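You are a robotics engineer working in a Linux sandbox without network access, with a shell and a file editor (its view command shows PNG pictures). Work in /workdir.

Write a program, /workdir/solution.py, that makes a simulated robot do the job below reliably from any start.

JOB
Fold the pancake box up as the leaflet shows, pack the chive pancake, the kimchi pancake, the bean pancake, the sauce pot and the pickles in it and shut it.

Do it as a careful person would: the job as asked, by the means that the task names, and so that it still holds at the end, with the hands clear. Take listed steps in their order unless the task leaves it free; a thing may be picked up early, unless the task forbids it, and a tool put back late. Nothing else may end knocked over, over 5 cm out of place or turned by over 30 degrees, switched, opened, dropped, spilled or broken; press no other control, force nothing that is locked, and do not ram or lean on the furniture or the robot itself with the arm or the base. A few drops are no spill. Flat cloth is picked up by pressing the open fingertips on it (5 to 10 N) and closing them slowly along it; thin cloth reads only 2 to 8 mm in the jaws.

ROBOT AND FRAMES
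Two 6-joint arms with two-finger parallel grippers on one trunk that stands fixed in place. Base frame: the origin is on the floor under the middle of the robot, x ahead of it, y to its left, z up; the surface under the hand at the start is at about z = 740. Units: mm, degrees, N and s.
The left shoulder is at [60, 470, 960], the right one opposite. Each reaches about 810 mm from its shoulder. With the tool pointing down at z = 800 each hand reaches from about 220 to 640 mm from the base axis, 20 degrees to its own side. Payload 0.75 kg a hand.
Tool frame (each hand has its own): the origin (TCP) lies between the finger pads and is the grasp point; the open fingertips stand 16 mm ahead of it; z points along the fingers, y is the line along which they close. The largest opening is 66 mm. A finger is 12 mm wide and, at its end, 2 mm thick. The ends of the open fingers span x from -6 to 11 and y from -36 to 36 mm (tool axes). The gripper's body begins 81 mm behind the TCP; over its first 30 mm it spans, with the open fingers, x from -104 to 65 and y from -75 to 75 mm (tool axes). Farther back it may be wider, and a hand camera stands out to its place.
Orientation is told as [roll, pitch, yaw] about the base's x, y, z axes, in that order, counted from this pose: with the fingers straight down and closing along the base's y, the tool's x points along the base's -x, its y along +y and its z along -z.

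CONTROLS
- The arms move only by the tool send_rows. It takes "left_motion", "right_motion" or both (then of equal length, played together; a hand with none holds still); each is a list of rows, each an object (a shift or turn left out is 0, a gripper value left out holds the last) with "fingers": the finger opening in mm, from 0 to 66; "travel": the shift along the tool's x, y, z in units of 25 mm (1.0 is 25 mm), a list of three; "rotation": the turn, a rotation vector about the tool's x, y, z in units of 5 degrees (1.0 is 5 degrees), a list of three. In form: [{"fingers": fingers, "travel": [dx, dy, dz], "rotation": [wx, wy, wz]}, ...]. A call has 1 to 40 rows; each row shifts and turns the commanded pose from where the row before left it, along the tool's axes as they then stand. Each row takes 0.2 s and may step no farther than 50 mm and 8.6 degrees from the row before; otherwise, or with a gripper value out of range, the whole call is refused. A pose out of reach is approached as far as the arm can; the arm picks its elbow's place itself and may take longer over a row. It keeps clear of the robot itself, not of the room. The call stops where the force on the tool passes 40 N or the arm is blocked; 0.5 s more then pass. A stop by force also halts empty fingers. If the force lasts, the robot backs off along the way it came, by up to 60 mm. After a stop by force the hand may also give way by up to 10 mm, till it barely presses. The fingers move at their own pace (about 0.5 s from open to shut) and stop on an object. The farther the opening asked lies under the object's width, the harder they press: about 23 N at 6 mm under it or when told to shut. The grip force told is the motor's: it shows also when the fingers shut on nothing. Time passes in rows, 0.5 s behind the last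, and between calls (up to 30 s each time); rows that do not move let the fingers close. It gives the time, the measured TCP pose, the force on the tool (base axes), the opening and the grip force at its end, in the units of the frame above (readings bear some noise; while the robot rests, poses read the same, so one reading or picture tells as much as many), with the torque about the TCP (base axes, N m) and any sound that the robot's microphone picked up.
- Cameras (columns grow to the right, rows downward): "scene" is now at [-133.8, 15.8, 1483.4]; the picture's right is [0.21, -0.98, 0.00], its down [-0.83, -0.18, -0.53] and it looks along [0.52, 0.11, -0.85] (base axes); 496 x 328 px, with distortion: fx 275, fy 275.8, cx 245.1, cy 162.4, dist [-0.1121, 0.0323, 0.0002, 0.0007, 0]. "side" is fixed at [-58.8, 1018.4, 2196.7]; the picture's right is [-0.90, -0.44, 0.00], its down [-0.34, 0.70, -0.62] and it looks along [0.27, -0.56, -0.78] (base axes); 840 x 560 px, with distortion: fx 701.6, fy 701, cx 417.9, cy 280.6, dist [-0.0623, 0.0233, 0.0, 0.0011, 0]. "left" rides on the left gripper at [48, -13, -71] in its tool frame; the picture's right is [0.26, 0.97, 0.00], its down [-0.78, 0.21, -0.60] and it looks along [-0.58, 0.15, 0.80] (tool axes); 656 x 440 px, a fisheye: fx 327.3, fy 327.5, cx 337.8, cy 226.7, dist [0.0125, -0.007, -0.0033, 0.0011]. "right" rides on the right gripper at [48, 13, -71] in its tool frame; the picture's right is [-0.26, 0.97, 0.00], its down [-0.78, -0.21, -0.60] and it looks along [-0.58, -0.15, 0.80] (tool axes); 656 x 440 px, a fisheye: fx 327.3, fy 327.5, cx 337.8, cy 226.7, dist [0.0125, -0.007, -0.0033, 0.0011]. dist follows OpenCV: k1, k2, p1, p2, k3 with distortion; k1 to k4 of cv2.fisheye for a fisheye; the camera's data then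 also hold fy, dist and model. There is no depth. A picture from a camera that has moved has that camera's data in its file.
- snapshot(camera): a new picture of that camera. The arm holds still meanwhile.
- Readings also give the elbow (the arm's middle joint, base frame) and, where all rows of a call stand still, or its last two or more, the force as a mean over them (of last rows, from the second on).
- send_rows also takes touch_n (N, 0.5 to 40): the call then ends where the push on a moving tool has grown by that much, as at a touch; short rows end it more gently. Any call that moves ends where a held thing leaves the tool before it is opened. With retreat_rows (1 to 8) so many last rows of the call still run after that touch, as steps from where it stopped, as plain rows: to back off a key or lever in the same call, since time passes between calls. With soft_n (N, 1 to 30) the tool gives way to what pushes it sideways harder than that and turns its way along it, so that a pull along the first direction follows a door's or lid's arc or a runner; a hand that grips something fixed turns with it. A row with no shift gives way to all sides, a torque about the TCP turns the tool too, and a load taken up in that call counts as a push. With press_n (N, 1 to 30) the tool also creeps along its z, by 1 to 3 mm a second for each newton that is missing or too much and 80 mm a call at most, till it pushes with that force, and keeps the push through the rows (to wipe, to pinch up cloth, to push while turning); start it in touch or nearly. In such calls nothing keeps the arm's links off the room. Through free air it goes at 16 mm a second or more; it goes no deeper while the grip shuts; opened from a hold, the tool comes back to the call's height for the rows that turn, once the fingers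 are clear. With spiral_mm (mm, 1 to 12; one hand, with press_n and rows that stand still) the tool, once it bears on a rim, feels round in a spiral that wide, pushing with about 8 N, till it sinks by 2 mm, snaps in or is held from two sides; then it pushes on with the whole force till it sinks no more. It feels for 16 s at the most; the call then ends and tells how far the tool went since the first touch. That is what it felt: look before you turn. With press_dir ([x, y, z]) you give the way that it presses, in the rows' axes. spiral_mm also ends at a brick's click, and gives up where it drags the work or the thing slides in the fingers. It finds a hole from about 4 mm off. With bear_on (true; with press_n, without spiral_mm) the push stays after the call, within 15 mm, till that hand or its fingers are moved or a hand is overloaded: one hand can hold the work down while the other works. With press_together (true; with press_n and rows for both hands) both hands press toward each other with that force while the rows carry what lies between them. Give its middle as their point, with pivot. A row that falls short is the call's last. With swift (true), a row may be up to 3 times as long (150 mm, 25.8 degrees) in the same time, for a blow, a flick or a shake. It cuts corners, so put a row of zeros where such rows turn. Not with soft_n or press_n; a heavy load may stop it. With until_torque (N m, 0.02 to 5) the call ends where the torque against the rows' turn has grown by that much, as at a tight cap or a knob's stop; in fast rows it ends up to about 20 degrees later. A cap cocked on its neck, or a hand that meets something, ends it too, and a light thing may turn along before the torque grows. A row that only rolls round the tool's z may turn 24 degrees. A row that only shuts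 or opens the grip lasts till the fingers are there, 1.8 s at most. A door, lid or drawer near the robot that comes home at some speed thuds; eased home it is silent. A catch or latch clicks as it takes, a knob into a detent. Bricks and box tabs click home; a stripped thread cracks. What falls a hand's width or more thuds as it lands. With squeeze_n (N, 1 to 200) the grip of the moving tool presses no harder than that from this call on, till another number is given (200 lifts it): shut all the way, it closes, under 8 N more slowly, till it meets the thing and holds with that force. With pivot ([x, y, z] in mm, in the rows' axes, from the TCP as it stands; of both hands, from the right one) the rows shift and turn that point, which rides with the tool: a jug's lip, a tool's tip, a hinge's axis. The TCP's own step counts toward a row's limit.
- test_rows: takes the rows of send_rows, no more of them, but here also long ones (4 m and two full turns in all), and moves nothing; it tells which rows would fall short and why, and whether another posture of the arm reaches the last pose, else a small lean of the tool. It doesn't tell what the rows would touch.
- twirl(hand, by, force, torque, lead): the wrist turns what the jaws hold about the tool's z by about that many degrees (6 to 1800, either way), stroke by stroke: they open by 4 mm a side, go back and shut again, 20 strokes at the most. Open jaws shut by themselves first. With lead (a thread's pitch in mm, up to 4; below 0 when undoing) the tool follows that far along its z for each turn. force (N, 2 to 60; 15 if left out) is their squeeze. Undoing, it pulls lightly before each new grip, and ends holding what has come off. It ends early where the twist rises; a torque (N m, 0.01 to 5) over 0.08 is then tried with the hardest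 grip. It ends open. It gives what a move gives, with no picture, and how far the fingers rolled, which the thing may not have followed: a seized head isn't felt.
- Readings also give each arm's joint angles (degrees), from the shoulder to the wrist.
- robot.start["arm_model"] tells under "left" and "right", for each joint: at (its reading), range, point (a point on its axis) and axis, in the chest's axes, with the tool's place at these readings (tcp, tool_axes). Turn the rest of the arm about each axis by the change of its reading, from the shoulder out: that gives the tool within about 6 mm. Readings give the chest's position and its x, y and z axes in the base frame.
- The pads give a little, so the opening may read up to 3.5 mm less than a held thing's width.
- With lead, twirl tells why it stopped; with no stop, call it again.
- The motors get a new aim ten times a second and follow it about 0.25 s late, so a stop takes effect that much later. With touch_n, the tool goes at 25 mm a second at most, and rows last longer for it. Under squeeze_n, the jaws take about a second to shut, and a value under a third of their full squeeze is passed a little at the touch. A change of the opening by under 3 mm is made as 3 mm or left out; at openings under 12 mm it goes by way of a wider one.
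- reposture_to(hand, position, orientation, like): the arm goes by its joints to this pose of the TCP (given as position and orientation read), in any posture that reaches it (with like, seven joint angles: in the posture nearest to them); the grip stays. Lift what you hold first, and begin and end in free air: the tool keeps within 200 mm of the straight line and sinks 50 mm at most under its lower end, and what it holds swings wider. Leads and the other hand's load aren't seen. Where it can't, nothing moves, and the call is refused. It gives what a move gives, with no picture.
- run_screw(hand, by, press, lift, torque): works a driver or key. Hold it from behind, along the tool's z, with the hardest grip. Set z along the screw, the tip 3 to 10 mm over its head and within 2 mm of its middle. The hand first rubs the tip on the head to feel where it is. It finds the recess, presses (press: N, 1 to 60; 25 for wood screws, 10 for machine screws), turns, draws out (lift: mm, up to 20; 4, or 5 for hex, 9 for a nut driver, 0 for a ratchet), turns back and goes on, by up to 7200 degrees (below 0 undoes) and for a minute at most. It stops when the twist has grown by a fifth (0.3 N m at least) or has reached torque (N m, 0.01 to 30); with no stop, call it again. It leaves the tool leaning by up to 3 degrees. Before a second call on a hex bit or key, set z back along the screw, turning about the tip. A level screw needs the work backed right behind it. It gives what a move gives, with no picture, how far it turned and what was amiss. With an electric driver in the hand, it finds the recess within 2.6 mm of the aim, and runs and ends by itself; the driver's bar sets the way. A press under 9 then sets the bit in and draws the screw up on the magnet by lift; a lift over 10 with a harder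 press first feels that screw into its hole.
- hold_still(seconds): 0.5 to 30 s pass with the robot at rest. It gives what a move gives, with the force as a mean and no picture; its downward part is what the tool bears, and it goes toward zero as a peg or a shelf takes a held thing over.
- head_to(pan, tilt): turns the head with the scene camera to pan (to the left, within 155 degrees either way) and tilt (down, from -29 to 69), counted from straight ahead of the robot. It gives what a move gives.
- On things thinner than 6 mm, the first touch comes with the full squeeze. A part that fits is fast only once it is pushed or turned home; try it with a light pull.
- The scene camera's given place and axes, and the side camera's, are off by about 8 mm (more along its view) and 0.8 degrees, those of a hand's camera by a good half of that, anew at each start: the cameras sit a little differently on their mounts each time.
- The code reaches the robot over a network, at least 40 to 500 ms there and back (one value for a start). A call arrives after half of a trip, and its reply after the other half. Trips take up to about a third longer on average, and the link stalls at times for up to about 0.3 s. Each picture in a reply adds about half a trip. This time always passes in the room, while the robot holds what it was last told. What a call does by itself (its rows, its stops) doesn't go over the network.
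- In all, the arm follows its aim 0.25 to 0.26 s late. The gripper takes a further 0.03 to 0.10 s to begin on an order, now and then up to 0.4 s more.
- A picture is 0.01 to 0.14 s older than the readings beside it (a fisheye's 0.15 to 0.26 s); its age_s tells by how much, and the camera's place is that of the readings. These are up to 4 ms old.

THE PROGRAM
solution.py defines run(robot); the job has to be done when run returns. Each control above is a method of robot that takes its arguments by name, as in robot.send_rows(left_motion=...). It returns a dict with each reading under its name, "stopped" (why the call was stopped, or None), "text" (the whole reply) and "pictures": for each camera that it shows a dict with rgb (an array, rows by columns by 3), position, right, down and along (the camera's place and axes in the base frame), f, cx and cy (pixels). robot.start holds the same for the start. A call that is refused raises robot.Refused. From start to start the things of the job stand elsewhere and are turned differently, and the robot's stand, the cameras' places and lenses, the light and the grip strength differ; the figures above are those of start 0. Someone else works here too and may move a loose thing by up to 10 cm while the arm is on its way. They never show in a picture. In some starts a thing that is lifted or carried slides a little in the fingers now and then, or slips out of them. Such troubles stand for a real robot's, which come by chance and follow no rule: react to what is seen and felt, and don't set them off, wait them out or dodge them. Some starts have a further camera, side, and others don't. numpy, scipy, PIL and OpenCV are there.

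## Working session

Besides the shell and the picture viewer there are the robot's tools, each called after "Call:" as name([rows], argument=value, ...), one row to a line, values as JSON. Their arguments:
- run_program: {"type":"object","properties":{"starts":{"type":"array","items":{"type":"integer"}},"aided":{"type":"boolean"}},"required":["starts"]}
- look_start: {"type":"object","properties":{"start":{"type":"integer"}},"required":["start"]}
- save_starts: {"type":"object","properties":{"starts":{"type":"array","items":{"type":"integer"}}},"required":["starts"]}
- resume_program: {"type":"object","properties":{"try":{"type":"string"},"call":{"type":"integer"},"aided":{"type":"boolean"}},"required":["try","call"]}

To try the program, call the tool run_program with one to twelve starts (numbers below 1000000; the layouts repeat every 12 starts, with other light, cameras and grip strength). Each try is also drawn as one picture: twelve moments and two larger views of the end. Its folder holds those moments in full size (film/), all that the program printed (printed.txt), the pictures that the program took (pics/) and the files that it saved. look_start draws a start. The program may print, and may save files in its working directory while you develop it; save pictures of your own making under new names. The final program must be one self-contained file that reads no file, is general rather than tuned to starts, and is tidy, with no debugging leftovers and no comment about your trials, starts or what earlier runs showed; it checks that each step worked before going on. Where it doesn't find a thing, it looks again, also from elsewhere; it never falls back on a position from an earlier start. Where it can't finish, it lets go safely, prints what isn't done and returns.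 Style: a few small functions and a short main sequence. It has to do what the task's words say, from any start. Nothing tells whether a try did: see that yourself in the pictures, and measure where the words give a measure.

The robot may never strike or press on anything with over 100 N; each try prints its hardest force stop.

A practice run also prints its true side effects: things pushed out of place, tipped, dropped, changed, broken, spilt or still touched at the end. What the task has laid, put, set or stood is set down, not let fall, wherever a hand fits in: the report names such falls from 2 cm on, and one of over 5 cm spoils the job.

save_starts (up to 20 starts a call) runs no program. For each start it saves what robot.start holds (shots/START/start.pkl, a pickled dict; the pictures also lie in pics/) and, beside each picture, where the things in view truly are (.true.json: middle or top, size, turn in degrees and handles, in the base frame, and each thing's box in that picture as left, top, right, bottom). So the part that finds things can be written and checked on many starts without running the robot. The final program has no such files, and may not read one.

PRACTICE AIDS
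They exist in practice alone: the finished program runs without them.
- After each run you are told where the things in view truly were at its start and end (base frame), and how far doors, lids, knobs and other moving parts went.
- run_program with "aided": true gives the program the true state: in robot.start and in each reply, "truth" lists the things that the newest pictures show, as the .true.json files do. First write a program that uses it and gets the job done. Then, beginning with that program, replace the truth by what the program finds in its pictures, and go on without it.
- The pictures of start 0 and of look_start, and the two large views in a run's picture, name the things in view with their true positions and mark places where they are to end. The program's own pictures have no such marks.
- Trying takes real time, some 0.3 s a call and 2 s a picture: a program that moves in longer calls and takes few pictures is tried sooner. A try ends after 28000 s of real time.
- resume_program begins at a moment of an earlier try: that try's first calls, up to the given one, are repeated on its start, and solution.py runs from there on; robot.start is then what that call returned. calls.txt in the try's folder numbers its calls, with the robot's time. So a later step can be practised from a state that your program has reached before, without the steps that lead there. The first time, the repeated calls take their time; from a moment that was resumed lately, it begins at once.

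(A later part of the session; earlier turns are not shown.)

```bash
cd /workdir/w; cat core.py rig.py
```

```text
import re
import cv2
import numpy as np
from contextlib import contextmanager, suppress
from dataclasses import dataclass, replace
from scipy.spatial import cKDTree
from scipy.spatial.transform import Rotation

# ---------------------------------------------------------------- geometry

X, Y, Z = np.eye(3)
DOWN = np.diag([-1.0, 1.0, -1.0])
TABLE = 740.0


def rot(axis, degrees):
    """Rotation matrix about a unit axis."""
    return cv2.Rodrigues(np.radians(degrees) * np.asarray(axis, float))[0]


def unit(v):
    return np.asarray(v) / (np.linalg.norm(v, axis=-1, keepdims=True) + 1e-12)


def capped(v, most):
    return v * min(1, most / (np.linalg.norm(v) + 1e-12))


def turn_between(a, b):
    """Rotation vector, in degrees and in the axes a, that takes a to b."""
    return Rotation.from_matrix(a.T @ b).as_rotvec(degrees=True)


def sin(degrees):
    return np.sin(np.radians(degrees))


def cos(degrees):
    return np.cos(np.radians(degrees))


def atan(y, x):
    return np.degrees(np.arctan2(y, x))


def acos(x):
    return np.degrees(np.arccos(np.clip(x, -1, 1)))


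# ---------------------------------------------------------------- arms

UPPER, FORE, HAND, CRANK, REACH = 305.9, 300.0, 199.7, 11.3, 597
TIP = np.array([4.1, 0.0, 16.4])
GIVE = np.array([0.6, 0.216, 0.25, 1.5, 0.6, 2.0])  # degrees a joint yields per N m
EASY = np.array([0, 0, 0, 0, 40, 0])


class Arm:
    """One arm: its kinematics, and commands that allow for friction, sag and load."""

    def __init__(self, name, reply):
        self.name = name
        self.shoulder = np.array([60.0, 470.0 if name == "left" else -470.0, 960.0])
        self.signs = np.array([-1, 1, 1, -1, 1, -1]) if name == "left" else np.ones(6)
        self.offsets, self.mount = np.zeros(6), np.zeros(6)
        self.drag = np.array([[.05, .55, .4, .15, .1, .1], [0] * 6, [0, -.1, -.13, -.8, -.5, 0]]).T.copy()
        spread = np.array([[.1, .3, .3, .1, .1, .1], [0, .04, .04, 0, 0, 0], [0, .04, .04, .4, .3, 0]]).T
        self.doubt = np.array([np.diag(s ** 2) for s in spread])
        self.read(reply)
        self.rebase()

    def read(self, reply):
        angles = reply[self.name + "_orientation"]
        self.reading = (np.array(reply[self.name + "_position"], float),
                        Rotation.from_euler("xyz", angles, degrees=True).as_matrix() @ DOWN)
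        self.joints = np.delete(reply[self.name + "_joint angles"], 2) * self.signs
        self.force = np.array(reply[self.name + "_force"], float)  #DEV
        self.opening, self.grip = reply[self.name + "_opening"], reply[self.name + "_grip_force"]

    def rebase(self):
        """Take the measured pose as the commanded one, as the robot does after a stop."""
        self.command, self.unsure = self.reading, True
        self.aim = self.joints + self.offsets
        self.heading, self.trim = np.zeros(6), np.zeros(6)
        self.push = np.zeros(3)
        self.gap = self.opening

    def forward(self, q):
        """Fingertip midpoint and tool axes at the joint angles q."""
        waist = rot(Z, q[0])
        upper, fore = waist @ rot(Y, q[1] + CRANK), waist @ rot(Y, q[1] + q[2])
        axes = fore @ rot(Z, q[3]) @ rot(Y, q[4]) @ rot(Z, q[5])
        return self.shoulder + UPPER * upper[:, 2] + FORE * fore[:, 2] + axes @ (TIP + HAND * Z), axes

    def wrist(self, tip, axes):
        return tip - axes @ (TIP + HAND * Z) - self.shoulder

    def inverse(self, tip, axes, like):
        """The joint angles nearest to `like` that give this pose."""
        wrist = self.wrist(tip, axes)
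        span = np.clip(np.linalg.norm(wrist), 50, REACH)
        waist, slope = atan(wrist[1], wrist[0]), acos(unit(wrist)[2])
        upper = slope - acos((UPPER ** 2 + span ** 2 - FORE ** 2) / (2 * UPPER * span))
        fore = slope + acos((FORE ** 2 + span ** 2 - UPPER ** 2) / (2 * FORE * span))
        m = (rot(Z, waist) @ rot(Y, fore)).T @ axes
        roll, pitch, spin = atan(m[1, 2], m[0, 2]), acos(m[2, 2]), atan(m[2, 1], -m[2, 0])
        arm = [waist, upper - CRANK, fore - upper + CRANK]
        flipped = [roll - np.copysign(180, roll), -pitch, spin - np.copysign(180, spin)]
        return min(np.array([arm + [roll, pitch, spin], arm + flipped]), key=lambda q: abs(q - like).sum())

    def jacobian(self, q):
        """Fingertip travel in mm per degree of each joint."""
        tip = self.forward(q)[0]
        return np.array([self.forward(q + step)[0] - tip for step in 0.01 * np.eye(6)]).T * 100

    def compliance(self):
        """Fingertip travel in mm per newton."""
        jacobian = self.jacobian(self.aim)
        return jacobian * GIVE @ jacobian.T * 0.0573

    def where(self):
        """True fingertip midpoint and tool axes; the pose reading is finer than the joints' readings."""
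        (tip, axes), (read_tip, read_axes) = self.forward(self.joints + self.offsets), self.forward(self.joints)
        tcp, fine_axes = self.reading
        return tip + tcp + fine_axes @ TIP - read_tip, axes @ read_axes.T @ fine_axes

    def drag_terms(self):
        """Per joint: the way it moves, that times its load, and its load from gravity."""
        q = self.aim
        fore = rot(Y, q[1] + q[2])
        rolled = fore @ rot(Z, q[3])
        hand = 0.71 * np.cross(Z, rolled @ rot(Y, q[4]) @ Z)
        elbow = 3.75 * sin(q[1] + q[2]) + hand[1]
        load = np.array([0, elbow + 6.45 * sin(q[1] + CRANK), elbow, hand @ fore[:, 2], hand @ rolled[:, 1], 0])
        return np.c_[self.heading, self.heading * abs(load), load]

    def row(self, q, gap, push):
        """The row that brings the joints to q while the fingertips exert `push`."""
        self.heading = np.clip(self.heading + (q - self.aim) / 0.15, -1, 1)
        self.aim, self.gap, self.push = q, gap, push
        lead = (self.drag_terms() * self.drag).sum(1) + GIVE * (push @ self.jacobian(q)) * 0.0573
        tip, axes = self.forward(q - self.offsets + self.trim + lead)
        old_tcp, old_axes = self.command
        shift, turn = capped(tip - axes @ TIP - old_tcp, 48), capped(turn_between(old_axes, axes), 8.3)
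        self.command = (old_tcp + shift, old_axes @ rot(turn, 1))
        return {"travel": (shift @ old_axes / 25).tolist(), "rotation": (turn / 5).tolist(),
                "fingers": float(np.clip(gap, 0, 66))}

    def learn(self):
        """Refine friction and sag from where a move through free air came to rest."""
        if self.unsure:
            return
        tcp, axes = self.command
        lag = self.inverse(tcp + axes @ TIP, axes, self.joints) - self.joints
        for j, terms in enumerate(self.drag_terms()):
            if abs(terms[0]) > 0.99:
                gain = self.doubt[j] @ terms / (terms @ self.doubt[j] @ terms + 0.15 ** 2)
                self.drag[j] += gain * np.clip(lag[j] - terms @ self.drag[j], -0.6, 0.6)
                self.doubt[j] -= np.outer(gain, terms @ self.doubt[j])


# ---------------------------------------------------------------- motion in the box's frame

class Trouble(Exception):
    """A step that cannot be done."""


class Stopped(Trouble):
    """A move that the robot broke off."""


@dataclass
class Pose:
    """Fingertip midpoint, tool axes, opening and the force to exert, in the box's frame."""
    at: np.ndarray
    axes: np.ndarray
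    gap: float
    push: np.ndarray

    def moved(self, shift, **changes):
        return replace(self, at=self.at + shift, **changes)

    def pushing(self, push):
        return replace(self, push=np.array(push, float))

    def backed(self, distance):
        return self.moved(-distance * self.axes[:, 2])

    def above(self, height):
        return self.moved(max(0, height - self.at[2]) * Z, push=np.zeros(3))


def pose(at, axes, gap=0, finger=None, push=(0, 0, 0)):
    """A pose with the fingertips' midpoint at `at`, or with the fingertip on the side `finger` there."""
    side = 0 if finger is None else np.sign(axes[:, 1] @ finger)
    return Pose(np.array(at, float) - side * gap / 2 * axes[:, 1], axes, gap, np.array(push, float))


def upright(yaw):
    """Tool axes with the fingers down and the back of the hand facing `yaw`."""
    return rot(Z, yaw) @ DOWN


def lean(toward, degrees):
    """The rotation that tips the wrist toward a level direction."""
    return rot(unit(np.cross(Z, toward)), degrees)


class Frame:
    """The box's frame: x away from the robot, y toward the lid, z up; a mirror image if the lid lies right."""

    def __init__(self, origin, toward_lid):
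        self.origin = np.array([origin[0], origin[1], TABLE])
        y = unit([toward_lid[0], toward_lid[1], 0])
        self.sense = np.sign(y[1])
        self.axes = np.c_[self.sense * np.cross(y, Z), y, Z]

    def moved(self, by):
        """Shifted along the robot's x and y, and turned."""
        return Frame(self.origin[:2] + by[:2], rot(Z, by[2]) @ self.axes[:, 1])

    def world(self, points):
        return np.asarray(points) @ self.axes.T + self.origin

    def local(self, points):
        return (points - self.origin) @ self.axes

    def world_pose(self, p):
        return self.world(p.at), self.axes @ p.axes * [1, self.sense, 1]

    def local_pose(self, tip, axes, gap, push):
        return Pose(self.local(tip), self.axes.T @ axes * [1, self.sense, 1], gap, push @ self.axes)


class Rig:
    """Both arms, moved by poses in the box's frame."""

    def __init__(self, robot):
        self.robot = robot
        self.arms = [Arm(name, robot.start) for name in ("left", "right")]
        self.frame = Frame([400, 0], Y)
        self.head_mount = np.zeros(6)
        self.angles, self.foods, self.packed, self.table, self.clicks = {}, {}, [], None, 0

    @property
    def back(self):
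        """The arm on the lid's side."""
        return self.arms[int(self.frame.sense < 0)]

    @property
    def front(self):
        return self.other(self.back)

    def other(self, arm):
        return self.arms[arm is self.arms[0]]

    def side(self, arm):
        return 1 if arm is self.back else -1

    def tilted(self, arm, ahead, aside, yaw):
        """Tool axes that lean away from the robot and toward the arm's own side, and are turned inward."""
        return lean(X, ahead) @ lean(self.side(arm) * Y, aside) @ upright(-self.side(arm) * yaw)

    def call(self, control, **arguments):
        reply = getattr(self.robot, control)(**arguments)
        self.clicks += str(reply.get("heard")).count("click")
        if "left_position" in reply:
            for arm in self.arms:
                arm.read(reply)
        return reply

    def at(self, tip, axes, gap):
        """A pose that is given in the robot's frame."""
        return self.frame.local_pose(np.array(tip, float), axes, gap, 0 * Z)

    def aimed(self, arm):
        return self.frame.local_pose(*arm.forward(arm.aim), arm.gap, arm.push)

    def reached(self, arm):
        return self.frame.local_pose(*arm.where(), arm.opening, arm.push)

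    def line(self, arm, poses, step):
        """Joint targets, a row each, along straight lines through the poses."""
        q, a, targets = arm.aim, self.aimed(arm), []
        for b in poses:
            turn = turn_between(a.axes, b.axes)
            rows = max(np.linalg.norm(b.at - a.at) / step, np.linalg.norm(turn) / min(step, 6),
                       np.linalg.norm(b.push - a.push) / 3)
            for s in np.linspace(0, 1, int(rows) + 2)[1:]:
                p = Pose(a.at + s * (b.at - a.at), a.axes @ rot(turn, s), 0, 0)
                q = arm.inverse(*self.frame.world_pose(p), q)
                targets.append((q, a.gap + s * (b.gap - a.gap), self.frame.axes @ (a.push + s * (b.push - a.push))))
            a = b
        return targets

    def swing(self, arm, goal, step=35):
        """Joint targets that turn the wrist's joints evenly while the fingertips go straight."""
        tip, axes = self.frame.world_pose(goal)
        first, last = arm.aim, arm.inverse(tip, axes, EASY)
        start = arm.forward(first)[0]
        rows = max(np.linalg.norm(tip - start), 4 * abs(last - first).sum()) / step
        targets = []
        for s in np.linspace(0, 1, int(rows) + 2)[1:]:
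            q = first + s * (last - first)
            for _ in range(4):
                jacobian = arm.jacobian(q)[:, :3]
                miss = start + s * (tip - start) - arm.forward(q)[0]
                q[:3] += np.linalg.solve(jacobian.T @ jacobian + 3 * np.eye(3), jacobian.T @ miss)
            targets.append((q, goal.gap, np.zeros(3)))
        return targets

    def play(self, plans, wait=1, **options):
        """Send joint targets; an arm without any keeps its own."""
        plans = {arm: plans.get(arm, [(arm.aim, arm.gap, arm.push)]) for arm in self.arms}
        done, count = 0, max(map(len, plans.values())) + wait
        while done < count:
            batch = range(done, min(done + 40, count))
            rows = {arm.name + "_motion": [arm.row(*plan[min(i, len(plan) - 1)]) for i in batch]
                    for arm, plan in plans.items()}
            stop = self.call("send_rows", **rows, **options)["stopped"]
            if not stop:
                done += 40
            elif "left the tool" in stop:
                done += max(1, int(re.findall(r"\d+", stop + " 1")[0]))
                for arm in self.arms:
                    arm.command, arm.unsure = arm.reading, True
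            else:
                for arm in self.arms:
                    arm.rebase()
                raise Stopped(stop)
        for arm in self.arms:
            arm.aim = arm.inverse(*arm.forward(arm.aim), arm.joints)

    def go(self, arm, *poses, step=20, **options):
        self.play({arm: self.line(arm, poses, step)}, **options)

    def reposture(self, arm, tcp, axes, like):
        """Command a pose outright, so that the commanded pose is known again."""
        angles = Rotation.from_matrix(axes @ DOWN).as_euler("xyz", degrees=True)
        with suppress(self.robot.Refused):
            self.call("reposture_to", hand=arm.name, position=list(map(float, tcp)), orientation=angles.tolist(),
                      like=np.insert(like * arm.signs, 2, 0).tolist())
            arm.command, arm.unsure = (np.array(tcp, float), axes), False

    def travel(self, goals, height=110):
        """Take one or both arms up, across and down to poses in free air."""
        def leg(plans):
            if plans:
                self.play(plans)
                for moved in plans:
                    moved.learn()
        here = {arm: self.aimed(arm) for arm in goals}
        leg({arm: self.line(arm, [p.above(0), p.above(height)], 25) for arm, p in here.items() if p.at[2] < height - 1})
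        for arm in goals:
            arm.trim[:] = 0
            if arm.unsure:
                self.reposture(arm, *arm.command, arm.joints)
        leg({arm: self.swing(arm, p.above(height)) for arm, p in goals.items()})
        leg({arm: self.line(arm, [p], 20) for arm, p in goals.items() if p.at[2] < height - 1})

    def settle(self, arm, within=1.0):
        """Take out what is left of the position error, in free air."""
        goal = arm.aim
        for _ in range(3):
            if np.linalg.norm(arm.where()[0] - arm.forward(goal)[0]) < within:
                break
            arm.aim = arm.joints + arm.offsets
            miss = goal - arm.aim
            miss[3:] = 0
            arm.aim = goal - miss
            arm.trim += np.where(miss * arm.heading > 0, miss, 0) * (abs(arm.heading) > 0.99)
            self.play({arm: [(goal, arm.gap, arm.push)]})

    def approach(self, arm, goal, height=110):
        self.travel({arm: goal}, height)
        self.settle(arm)

    def let_go(self):
        """Open both hands a little and draw them back."""
        for arm in self.arms:
            loose = self.aimed(arm).moved(0, gap=min(arm.opening + 16, 66), push=0 * Z)
            with suppress(Stopped):
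                self.go(arm, loose, wait=3)
                self.go(arm, loose.backed(50), step=10, squeeze_n=200)

    @contextmanager
    def trying(self):
        """Let go if a move is broken off, so that the step can be begun again."""
        try:
            yield
        except Stopped:
            self.let_go()
```

```bash
cd /workdir/w; cat pack.py main.py
```

```text
# ---------------------------------------------------------------- the food

LOOKOUTS = [(470, 370, 200, 0), (350, 250, 180, 0), (530, 420, 190, 25), (270, 400, 190, 0), (400, 520, 190, 10),
            (550, 240, 180, 25), (610, 450, 170, 25), (380, 370, 190, 10), (270, 570, 200, 0), (270, 220, 200, 0),
            (320, 60, 200, 10), (420, 80, 200, 15)]
ANY_YAW = range(0, 180, 10)


def survey(rig, foods):
    """Look over the table with both hands till these foods have been seen."""
    missing = list(foods)
    for x, y, z, pitch in LOOKOUTS:
        goals = {arm: rig.at([x, y * np.sign(arm.shoulder[1]), TABLE + z], lean(-X, pitch) @ DOWN, 66)
                 for arm in rig.arms if y > 150 or arm is rig.front}
        rig.travel({arm: goal.above(headroom(rig, arm) + 20) for arm, goal in goals.items()}, headroom(rig, rig.back))
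        for view in [hand_view(rig, arm) for arm in goals]:
            for food in list(missing):
                if place_seen := spot(view, food):
                    rig.foods[food] = place_seen[:2]
                    missing.remove(food)
        if not missing:
            return
    raise Trouble(f"the {missing[0].name} is not to be seen")


def headroom(rig, arm):
    """How high an arm's fingertips must go to pass over the box."""
    return max(80, card(rig.angles).edges[:, 0, 2].max() + 35 if arm is rig.back else 0) if rig.angles else 50


def grip_for(arm, middle, yaws, pitch):
    """The easiest tool axes of this pitch that reach a spot with the jaws along one of the yaws, or None."""
    options = []
    for axes in [upright(yaw + half) @ rot(Y, -pitch) for yaw in yaws for half in (0, 180)]:
        tips = middle, middle + 100 * Z
        q = np.max([abs(arm.inverse(tip, axes, EASY)) for tip in tips], 0)
        if max(np.linalg.norm(arm.wrist(tip, axes)) for tip in tips) < 582 and q[1] < 68 and q[4] < 120 and q[5] < 150:
            options.append((q[3] + q[5], axes))
    return min(options, key=lambda option: option[0], default=(0, None))[1]


def yaws_of(food, yaw):
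    return [yaw] if food.length > food.width else ANY_YAW


def locate(rig, arm, food):
    """Find a food from close above, starting where it was last seen."""
    for aside, most_off in ((0, 5), (0, 6), (30, 7), (-30, 9), (15, 11), (-15, 20)):
        middle, yaw = rig.foods[food]
        grips = (grip_for(arm, middle, yaws, pitch) for yaws in (yaws_of(food, yaw), ANY_YAW) for pitch in range(0, 49, 8))
        axes = next((axes for axes in grips if axes is not None), None)
        if axes is None:
            raise Trouble(f"the {food.name} lies out of reach")
        above = rig.at(middle + 95 * Z + axes @ [22, aside, 0] - 40 * axes[:, 2] * [1, 1, 0], axes, 66)
        far = np.linalg.norm((above.at - rig.aimed(arm).at)[:2]) > 70
        rig.travel({arm: above}, headroom(rig, arm) if far else 80)
        beside = [(other, *rig.foods[other]) for other in rig.packed if other.length > other.width]
        place_seen = spot(hand_view(rig, arm), food, 3 * (abs(rig.frame.local(middle)) < 100).all(), beside)
        rig.say(f'locate {food.name} {place_seen and (place_seen[0] - middle, round(place_seen[2], 1))}')  #DEV
        if not place_seen:
            survey(rig, [food])
            continue
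        rig.foods[food] = place_seen[:2]
        if np.linalg.norm(place_seen[0] - middle) < 25 and place_seen[2] < most_off:
            return place_seen[:2]
    raise Trouble(f"the {food.name} is not to be seen clearly")


def pick_up(rig, arm, food, grip):
    """Lift a food gently, unless it has been moved meanwhile. Tells whether the hand has it."""
    rig.approach(arm, grip.moved(25 * Z), 60)
    share = share_seen(hand_view(rig, arm), food, *rig.foods[food])
    rig.say(f'there {share:.2f}')  #DEV
    if share < 0.55:
        return False
    rig.go(arm, grip, step=8)
    rig.say('down', arm)  #DEV
    rig.go(arm, grip.moved(0, gap=0), wait=10, squeeze_n=4)
    rig.say(f'grip {arm.opening:.1f} {arm.grip:.1f}')  #DEV
    rig.go(arm, rig.aimed(arm).moved(18 * Z), step=6)
    return holding(rig, arm, food)


def holding(rig, arm, food):
    """Whether a food is felt or seen between the fingers."""
    tip, axes = arm.where()
    share = share_seen(hand_view(rig, arm), food, tip - (food.height - 12) * Z, atan(axes[1, 0], axes[0, 0]))
    rig.say(f'holding {share:.2f} {arm.opening:.1f} {arm.grip:.1f}')  #DEV
    return arm.opening > 25 and (share > 0.3 or arm.grip > 1.5)


def set_down(rig, arm, food, grip):
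    """Take a lifted food to its goal and lower it there. Tells whether it stayed in the hand so far."""
    height, grip = headroom(rig, arm), grip.moved(0, gap=arm.gap)
    rig.go(arm, rig.aimed(arm).above(height), step=12)
    rig.play({arm: rig.swing(arm, grip.above(height), 20)})
    rig.go(arm, grip.above(65), step=15)
    if not holding(rig, arm, food):
        return False
    rig.settle(arm)
    rig.go(arm, grip.moved(10 * Z), step=8)
    rig.go(arm, grip, step=3, wait=2)
    rig.say('set', arm)  #DEV
    return True


def carry(rig, arm, food, goal, yaws, steepest):
    """Pick a food up and set it down at `goal`. Tells whether the arm reaches both places."""
    middle, yaw = rig.foods[food]
    for pitch in range(0, steepest + 1, 4):
        take, leave = grip_for(arm, middle, yaws_of(food, yaw), pitch), grip_for(arm, goal, yaws, pitch)
        if take is not None and leave is not None:
            break
    else:
        return False
    depth = max(food.height - 14, 3 + heel(take))
    start, end = (rig.at(at + depth * Z + 8 * axes[:, 2] * [1, 1, 0], axes, 66) for at, axes in ((middle, take), (goal, leave)))
    if pick_up(rig, arm, food, start) and set_down(rig, arm, food, end):
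        rig.foods[food] = goal, atan(leave[1, 0], leave[0, 0])
    loose = rig.aimed(arm).moved(0, gap=max(arm.gap, food.width + 4))
    rig.go(arm, loose, wait=4)
    rig.go(arm, loose.above(70), step=10, squeeze_n=200)
    return True


def rake(rig, arm, food):
    """Draw a food that lies too far off for a grip nearer, with both fingertips behind it."""
    middle, yaw = rig.foods[food]
    away = unit((middle - arm.shoulder) * [1, 1, 0])
    if food.length > food.width:
        away = max((rot(Z, yaw + turn) @ X for turn in (0, 90, 180, 270)), key=away.dot)
    axes = upright(atan(away[1], away[0])) @ rot(Y, -34)
    behind = middle + (22 + max(food.width, food.length * abs(away @ rot(Z, yaw) @ X)) / 2) * away + 7 * Z
    rig.approach(arm, rig.at(behind + 25 * Z, axes, 40), 60)
    rig.go(arm, rig.at(behind, axes, 40), rig.at(behind - 100 * away, axes, 40), rig.at(behind - 90 * away, axes, 40), step=6)
    rig.foods[food] = middle - 90 * away, yaw


def work_room(rig):
    """Points of the table that the box passes over, and that the hands come close to as they fold it."""
    frames = [on_the_way(rig.frame, x, share) for x, share in ((460, 0.4), (460, 0.7), (460, 1), (410, 1), (362, 1))]
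    hands = on_the_way(rig.frame, 395, 1).world([(x, y, 0) for x in (-40, 20) for y in (-215, 400, 430, 460)])
    return cKDTree(np.vstack([frame.world(card({}).edges[:, 0]) for frame in frames] + [hands]))


def set_aside(rig, arm, food):
    """Move a food to the nearest free spot within easy reach."""
    spots = rig.table
    room = work_room(rig).query(spots)[0]
    for other, (middle, _) in rig.foods.items():
        if other is not food:
            room = np.minimum(room, np.linalg.norm(spots - middle, axis=1) - other.length / 2)
    reach = np.linalg.norm((spots - arm.shoulder)[:, :2], axis=1)
    cost = (np.linalg.norm(spots - rig.foods[food][0], axis=1) + 30 * np.maximum(0, food.length / 2 + 32 - room)
            + 30 * np.maximum(0, abs(reach - 420) - 130))
    if not carry(rig, arm, food, spots[cost.argmin()], ANY_YAW, 32):
        rake(rig, arm, food)


def arm_for(rig, food):
    return rig.arms[int(rig.foods[food][0][1] < 0)]


def clear_table(rig):
    """Find the food, and move what lies in the way of the folding."""
    survey(rig, FOODS)
    for food in FOODS:
        arm, room = arm_for(rig, food), work_room(rig)

        def in_the_way(middle, yaw):
            half = (food.length - food.width) / 2 * rot(Z, yaw) @ X
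            return room.query([middle - half, middle + half])[0].min() < food.width / 2 + 18
        tries = 0
        while in_the_way(*rig.foods[food]) and in_the_way(*locate(rig, arm, food)):
            if (tries := tries + 1) > 4:
                raise Trouble(f"the {food.name} stays in the way")
            with rig.trying():
                set_aside(rig, arm, food)
            locate(rig, arm, food)


SLOTS = [(45, 32, 90), (-45, 32, 90), (0, -48, 90), (59, -47, 50), (-59, -47, 130)]


def pack(rig, food):
    """Lay a food in its slot in the box; the slots of the long pancakes are on the side of the arm that brings them."""
    arm, (x, y, turn) = arm_for(rig, food), SLOTS[FOODS.index(food)]
    flip = rig.side(arm) if food.height < 20 else -rig.side(arm)
    for _ in range(6):
        watch(rig, *rig.arms)
        look(rig)
        other = rig.other(arm)
        rig.travel({other: rig.aimed(other).moved(90 * rig.side(other) * Y)}, 0)
        goal, way = rig.frame.world([x, flip * y, 3]), rig.frame.axes @ rot(Z, flip * turn) @ X
        locate(rig, arm, food)
        with rig.trying():
            if not carry(rig, arm, food, goal, [atan(way[1], way[0])], 28):
                set_aside(rig, arm, food)
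        middle, yaw = locate(rig, arm, food)
        if np.linalg.norm(middle - goal) < 8 and (food.length == food.width or abs(way @ rot(Z, yaw) @ Y) < sin(10)):
            rig.packed.append(food)
            return
    raise Trouble(f"the {food.name} does not get into the box")


# ---------------------------------------------------------------- shutting

def on_lid(angle):
    """Shut fingers behind the lid, when back wall and lid together have turned by this angle."""
    at = folded("lid", np.array([-40, 295, -2]), {"back": min(angle - 6, 93), "lid": max(6, angle - 93)})
    axes = lean(-X, 10) @ lean(Y, np.interp(angle, [40, 150], [50, 45])) @ DOWN
    return pose(at, axes, push=np.interp(angle, [140, 145], [0, -3]) * Z)


def lower_lid(rig):
    """Swing the lid over till its wings are inside and its flap is just above the front wall."""
    arm, first = rig.back, rig.angles["back"] + 0.75 * rig.angles["lid"] - 4
    hold(rig, rig.front, 0, -94, (-5, 45, 20), 52, 10)
    rig.travel({arm: on_lid(first).backed(65)}, 250)
    rig.go(arm, *map(on_lid, np.linspace(first, 100, 12)), step=10)
    rig.go(arm, *map(on_lid, range(105, 141, 5)), step=5)
    rig.say('at140', arm)  #DEV
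    lifted = rig.aimed(rig.front).above(66)
    rig.go(rig.front, lifted, lifted.moved(10 * Z - 45 * Y))
    rig.go(arm, *map(on_lid, np.linspace(145, 163, 4)), step=5)
    rig.say('low', arm)  #DEV
    rig.angles.update(back=90, lid=73)


def fork(lid, flap, more=0):
    """One fingertip on the lid and the other on the flap, when their creases stand at these angles."""
    angles = {"back": 90, "lid": lid, "flap": flap}
    upper, lower = folded("lid", np.array([35, 298, 0]), angles), folded("flap", np.array([35, 350, 0]), angles)
    span = upper - lower
    return pose(upper + Z, lean(-Y, atan(span[2], span[1])) @ DOWN, np.linalg.norm(span) + more, Y)


def tuck_flap(rig):
    """Bend the flap in behind the front wall, with a finger behind the box as a stop."""
    arm, ready = rig.front, fork(73, min(rig.angles["flap"], 75) - 3, 4)
    rig.travel({arm: ready.moved(15 * Z)})
    rig.go(arm, ready, step=8)
    rig.say('fork', arm)  #DEV
    stop = pose([0, 100, 36], rig.aimed(rig.back).axes)
    rig.go(rig.back, rig.aimed(rig.back).above(110), stop.moved([0, 25, 60]), stop.moved(25 * Y), stop.pushing(-2 * Y), step=10)
    work(rig, arm, *[fork(73, flap, -2).pushing((flap - 55) / 8 * Y) for flap in (60, 75, 90, 104)], wait=3)
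    rig.say('push', arm)  #DEV
    work(rig, arm, *[fork(lid, flap, -2).pushing([0, 5, -2]) for lid, flap in ((77, 102), (81, 97))], step=2)
    rig.say('in', arm)  #DEV
    work(rig, arm, pose([35, -94, 56], rig.aimed(arm).axes, 42, -Y, -3 * Z))


def press_lid(rig):
    """Press the lid down with one fingertip till the other stands on the front wall."""
    level = pose([35, -93, 52], DOWN, 38, -Y, -3 * Z)
    if not rig.front.push.any():
        rig.approach(rig.front, level.above(90))
    work(rig, rig.front, level, level.pushing(-10 * Z), wait=25)
    rig.say('press', rig.front)  #DEV
    rig.play({arm: rig.line(arm, [rig.aimed(arm).above(80)], 5) for arm in rig.arms})
    rig.angles.update(lid=90, flap=90)


def lid_turn(rig):
    """How far back wall and lid have turned together. A lid that seems to be down is looked at from low behind."""
    watch(rig, *rig.arms)
    look(rig, "lid")
    if rig.angles["back"] + rig.angles["lid"] > 160:
        rig.travel({rig.back: pose([0, 165, 70], rig.tilted(rig.back, 0, 30, 75), 66)})
        look(rig, "lid")
    return rig.angles["back"] + rig.angles["lid"]


def shut(rig):
    """Close the lid, and see that it stays level with the walls."""
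    tries = 0
    while (turned := lid_turn(rig)) < 176:
        if (tries := tries + 1) > 3:
            raise Trouble("the lid does not stay down")
        with rig.trying():
            if turned < 167:
                lower_lid(rig)
                watch(rig, rig.front)
                look(rig, "flap")
                tuck_flap(rig)
            press_lid(rig)


# ---------------------------------------------------------------- the job

def get_bearings(rig):
    rig.call("head_to", pan=0, tilt=52)
    if not any(calibrate(rig) for _ in range(3)):
        raise Trouble("the hands' pictures of the box do not agree")


def pack_all(rig):
    for food in FOODS:
        pack(rig, food)


def run(robot):
    rig = Rig(robot)
    to_do = [("finding the box", get_bearings), ("making room", clear_table), ("folding the box", fold_box),
             ("packing the food", pack_all), ("shutting the lid", shut), ("taking the hands away", stand_clear)]
    try:
        while to_do:
            to_do[0][1](rig)
            del to_do[0]
    except (Trouble, robot.Refused) as trouble:
        with suppress(Trouble, robot.Refused):
            rig.let_go()
            stand_clear(rig)
        print(f"Not done: {', '.join(name for name, _ in to_do)} ({trouble}).")
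```

```bash
cd /workdir/w; cat eyes.py
```

```text
# ---------------------------------------------------------------- looking

def raw_view(rig, camera):
    return view_of(rig.call("snapshot", camera=camera)["pictures"][camera])


def corrected(view, arm, joints, errors):
    """A hand's view, given the offsets of the arm's six joints and the six errors of its camera's mount."""
    (tip, axes), (read_tip, read_axes) = arm.forward(joints + errors[:6]), arm.forward(joints)
    view, turn = view.moved(errors[6:]), axes @ read_axes.T
    return View(view.picture, tip + turn @ (view.origin - read_tip), turn @ view.axes)


def hand_view(rig, arm):
    return corrected(raw_view(rig, arm.name), arm, arm.joints, np.r_[arm.offsets, arm.mount])


def stand_clear(rig):
    """Take both hands up and to the sides."""
    rig.travel({arm: rig.at(arm.shoulder * [0, 1.1, 0] + [300, 0, 1040], DOWN, 66) for arm in rig.arms}, 260)


def head_view(rig):
    stand_clear(rig)
    return raw_view(rig, "scene").moved(rig.head_mount)


def find_box(rig, view):
    """Where the box roughly lies, from the head's view."""
    parts = [card(rig.angles, [name]) for name in PANELS]
    turns = range(-40, 41, 2) if rig.angles else range(1, 360, 2)
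    score, frame = search(view, parts, [rig.frame.moved([0, 0, turn]) for turn in turns])
    if score < 0.4:
        raise Trouble("the box is not to be seen")
    return frame.moved(fit(lambda by: [(view, card(rig.angles).within(frame.moved(by)))], [10, 10, 3], [6, 3, 2])[0])


STATIONS = [(-60, 150, 90, 0, 10, 45), (-70, 120, 70, -15, 25, 0), (0, 140, 70, -10, 35, 90), (30, 200, 110, 10, 20, 120),
            (-80, 230, 140, 15, 0, 60), (-70, 130, 120, 20, 40, 20), (-40, 250, 180, 10, 45, 70), (-100, 130, 170, -10, 15, -30)]


def calibrate(rig):
    """Look at the flat box from many sides, and fit its place with the errors of the joints and cameras."""
    head = head_view(rig)
    frame, flat, shots = find_box(rig, head), card({}), []
    rig.frame = Frame([400, 0], Y)
    for x, y, z, *tilt in STATIONS:
        rig.travel({arm: pose([x, rig.side(arm) * y, z], rig.tilted(arm, *tilt), 66) for arm in rig.arms}, 0)
        for index, arm in enumerate(rig.arms):
            fingers = finger_edges(arm.opening).placed(*arm.reading)
            shots.append((index, raw_view(rig, arm.name), arm.joints, fingers))

    def scene(values):
        shape = flat.within(frame.moved(values[30:]))
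        pairs = [(head.moved(values[24:30]), shape)]
        for index, view, joints, fingers in shots:
            errors = values[12 * index:12 * index + 12]
            pairs += [(corrected(view, rig.arms[index], joints, errors), shape), (view.moved(errors[6:]), fingers)]
        return pairs
    spreads = 2 * [1, 0.5, 0.5, 2.5, 1.5, 2.5, 5, 5, 10, 0.35, 0.35, 0.35] + [8, 8, 12, 0.7, 0.7, 0.7, 20, 20, 2]
    values, _, agreeing = fit(scene, spreads, [50, 40, 30, 20, 15, 10, 6, 4, 4])
    rig.say(f'calibrated {sorted(agreeing[1::2])[:3]} {min(agreeing[2::2])} {values[:9]} {values[12:21]}')  #DEV
    if sorted(agreeing[1::2])[2] < 50:
        return False
    for arm, errors in zip(rig.arms, (values[:12], values[12:24])):
        arm.offsets, arm.mount, arm.aim = errors[:6], errors[6:], arm.aim + errors[:6]
    rig.head_mount, rig.frame = values[24:30], frame.moved(values[30:])
    rig.table = table_top(head.moved(rig.head_mount))
    return True


def watch(rig, *arms):
    """Take hands to where they overlook the box."""
    def post(arm):
        if arm is rig.back and "back" in rig.angles:
            return pose([-35, 210, 280], rig.tilted(arm, 14, -6, 15), 66)
        return pose([-35, rig.side(arm) * 135, 170], rig.tilted(arm, 16, 10, 15), 66)
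    rig.travel({arm: post(arm) for arm in arms}, 250 if rig.back in arms and "back" in rig.angles else 110)


def refit(rig, views):
    """Fit the box's place and its loose creases to its outline. Tells how many edge points agree."""
    loose = [name for name in rig.angles if name in LID_PARTS or "inner" not in rig.angles]

    def state(by):
        return rig.frame.moved(by), {**rig.angles, **{name: rig.angles[name] + a for name, a in zip(loose, by[3:])}}

    def scene(by):
        frame, angles = state(by)
        shape = card(angles).within(frame)
        return [(view, shape) for view in views]
    by, _, agreeing = fit(scene, [30, 30, 12] + [12] * len(loose), [45, 30, 20, 12, 6, 4, 3])
    rig.frame, rig.angles = state(by)
    return sum(agreeing)


def flutes(view, frame, angles, ear):
    """How clearly the corrugation shows where an ear's upper edge would be."""
    corners = np.array(PANELS[ear][3])
    ys = np.linspace(abs(corners[4, 1]) + 8, abs(corners[2, 1]), 100)
    edge = np.c_[np.interp(ys, abs(corners[:1:-1, 1]), corners[:1:-1, 0]), np.sign(corners[0, 1]) * ys, np.full(100, 1.5)]
    light = np.log(view.colours(view.pixels(frame.world(folded(ear, edge, angles))[None]))[..., 0] + 30)
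    return abs(np.mean(np.clip(light - cv2.blur(light, (15, 1)), -0.15, 0.15) * np.exp(2j * np.pi * ys / 7.5)))


def sweep(rig, views, name):
    """Try a crease at all its angles, with the crease that carries it, and keep what agrees best."""
    parent, now = PANELS[name][0], rig.angles.setdefault(name, 0)

    def outline(angles):
        shape = card(angles).within(rig.frame)
        found = sum(len(np.unique(sight(view, shape, 3)[1] // 7, axis=0)) for view in views)
        return found - abs(angles[name] - now) / 15

    def ribs(angles):
        return sum(flutes(view, rig.frame, angles, name) for view in views)
    if parent not in ("base", "back"):
        sweep(rig, views, parent)
    if name.endswith(" ear"):
        trials = [{name: a, parent: rig.angles[parent] + b} for a in range(-40, 125) for b in (-1.5, 0, 1.5)]
    elif name in ("back", "lid"):
        trials = [{"back": b, "lid": total - b} for b in range(0, 91, 10) for total in range(b - 10, 3 * b + 40, 2) if total < b + 96]
    else:
        trials = [{name: a} for a in range(0, 125, 2)]
    rig.angles = max(({**rig.angles, **trial} for trial in trials), key=ribs if name.endswith(" ear") else outline)
    return refit(rig, views)


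def examine(rig, views, unsure):
    agreeing = refit(rig, views)
    for name in unsure:
        agreeing = sweep(rig, views, name)
    return agreeing


def look(rig, *unsure):
    """Find the box's place anew with the free hands' cameras, and the angles of the creases named."""
    for _ in range(3):
        views = [hand_view(rig, arm) for arm in rig.arms if not arm.push.any()]
        rig.before()  #DEV
        agreeing = examine(rig, views, unsure)
        agreeing = rig.truly(views, unsure, agreeing)  #DEV
        if agreeing > 40 * len(views):
            return
        rig.frame = find_box(rig, head_view(rig))
        watch(rig, *rig.arms)
    raise Trouble("the box does not look as it should")
```

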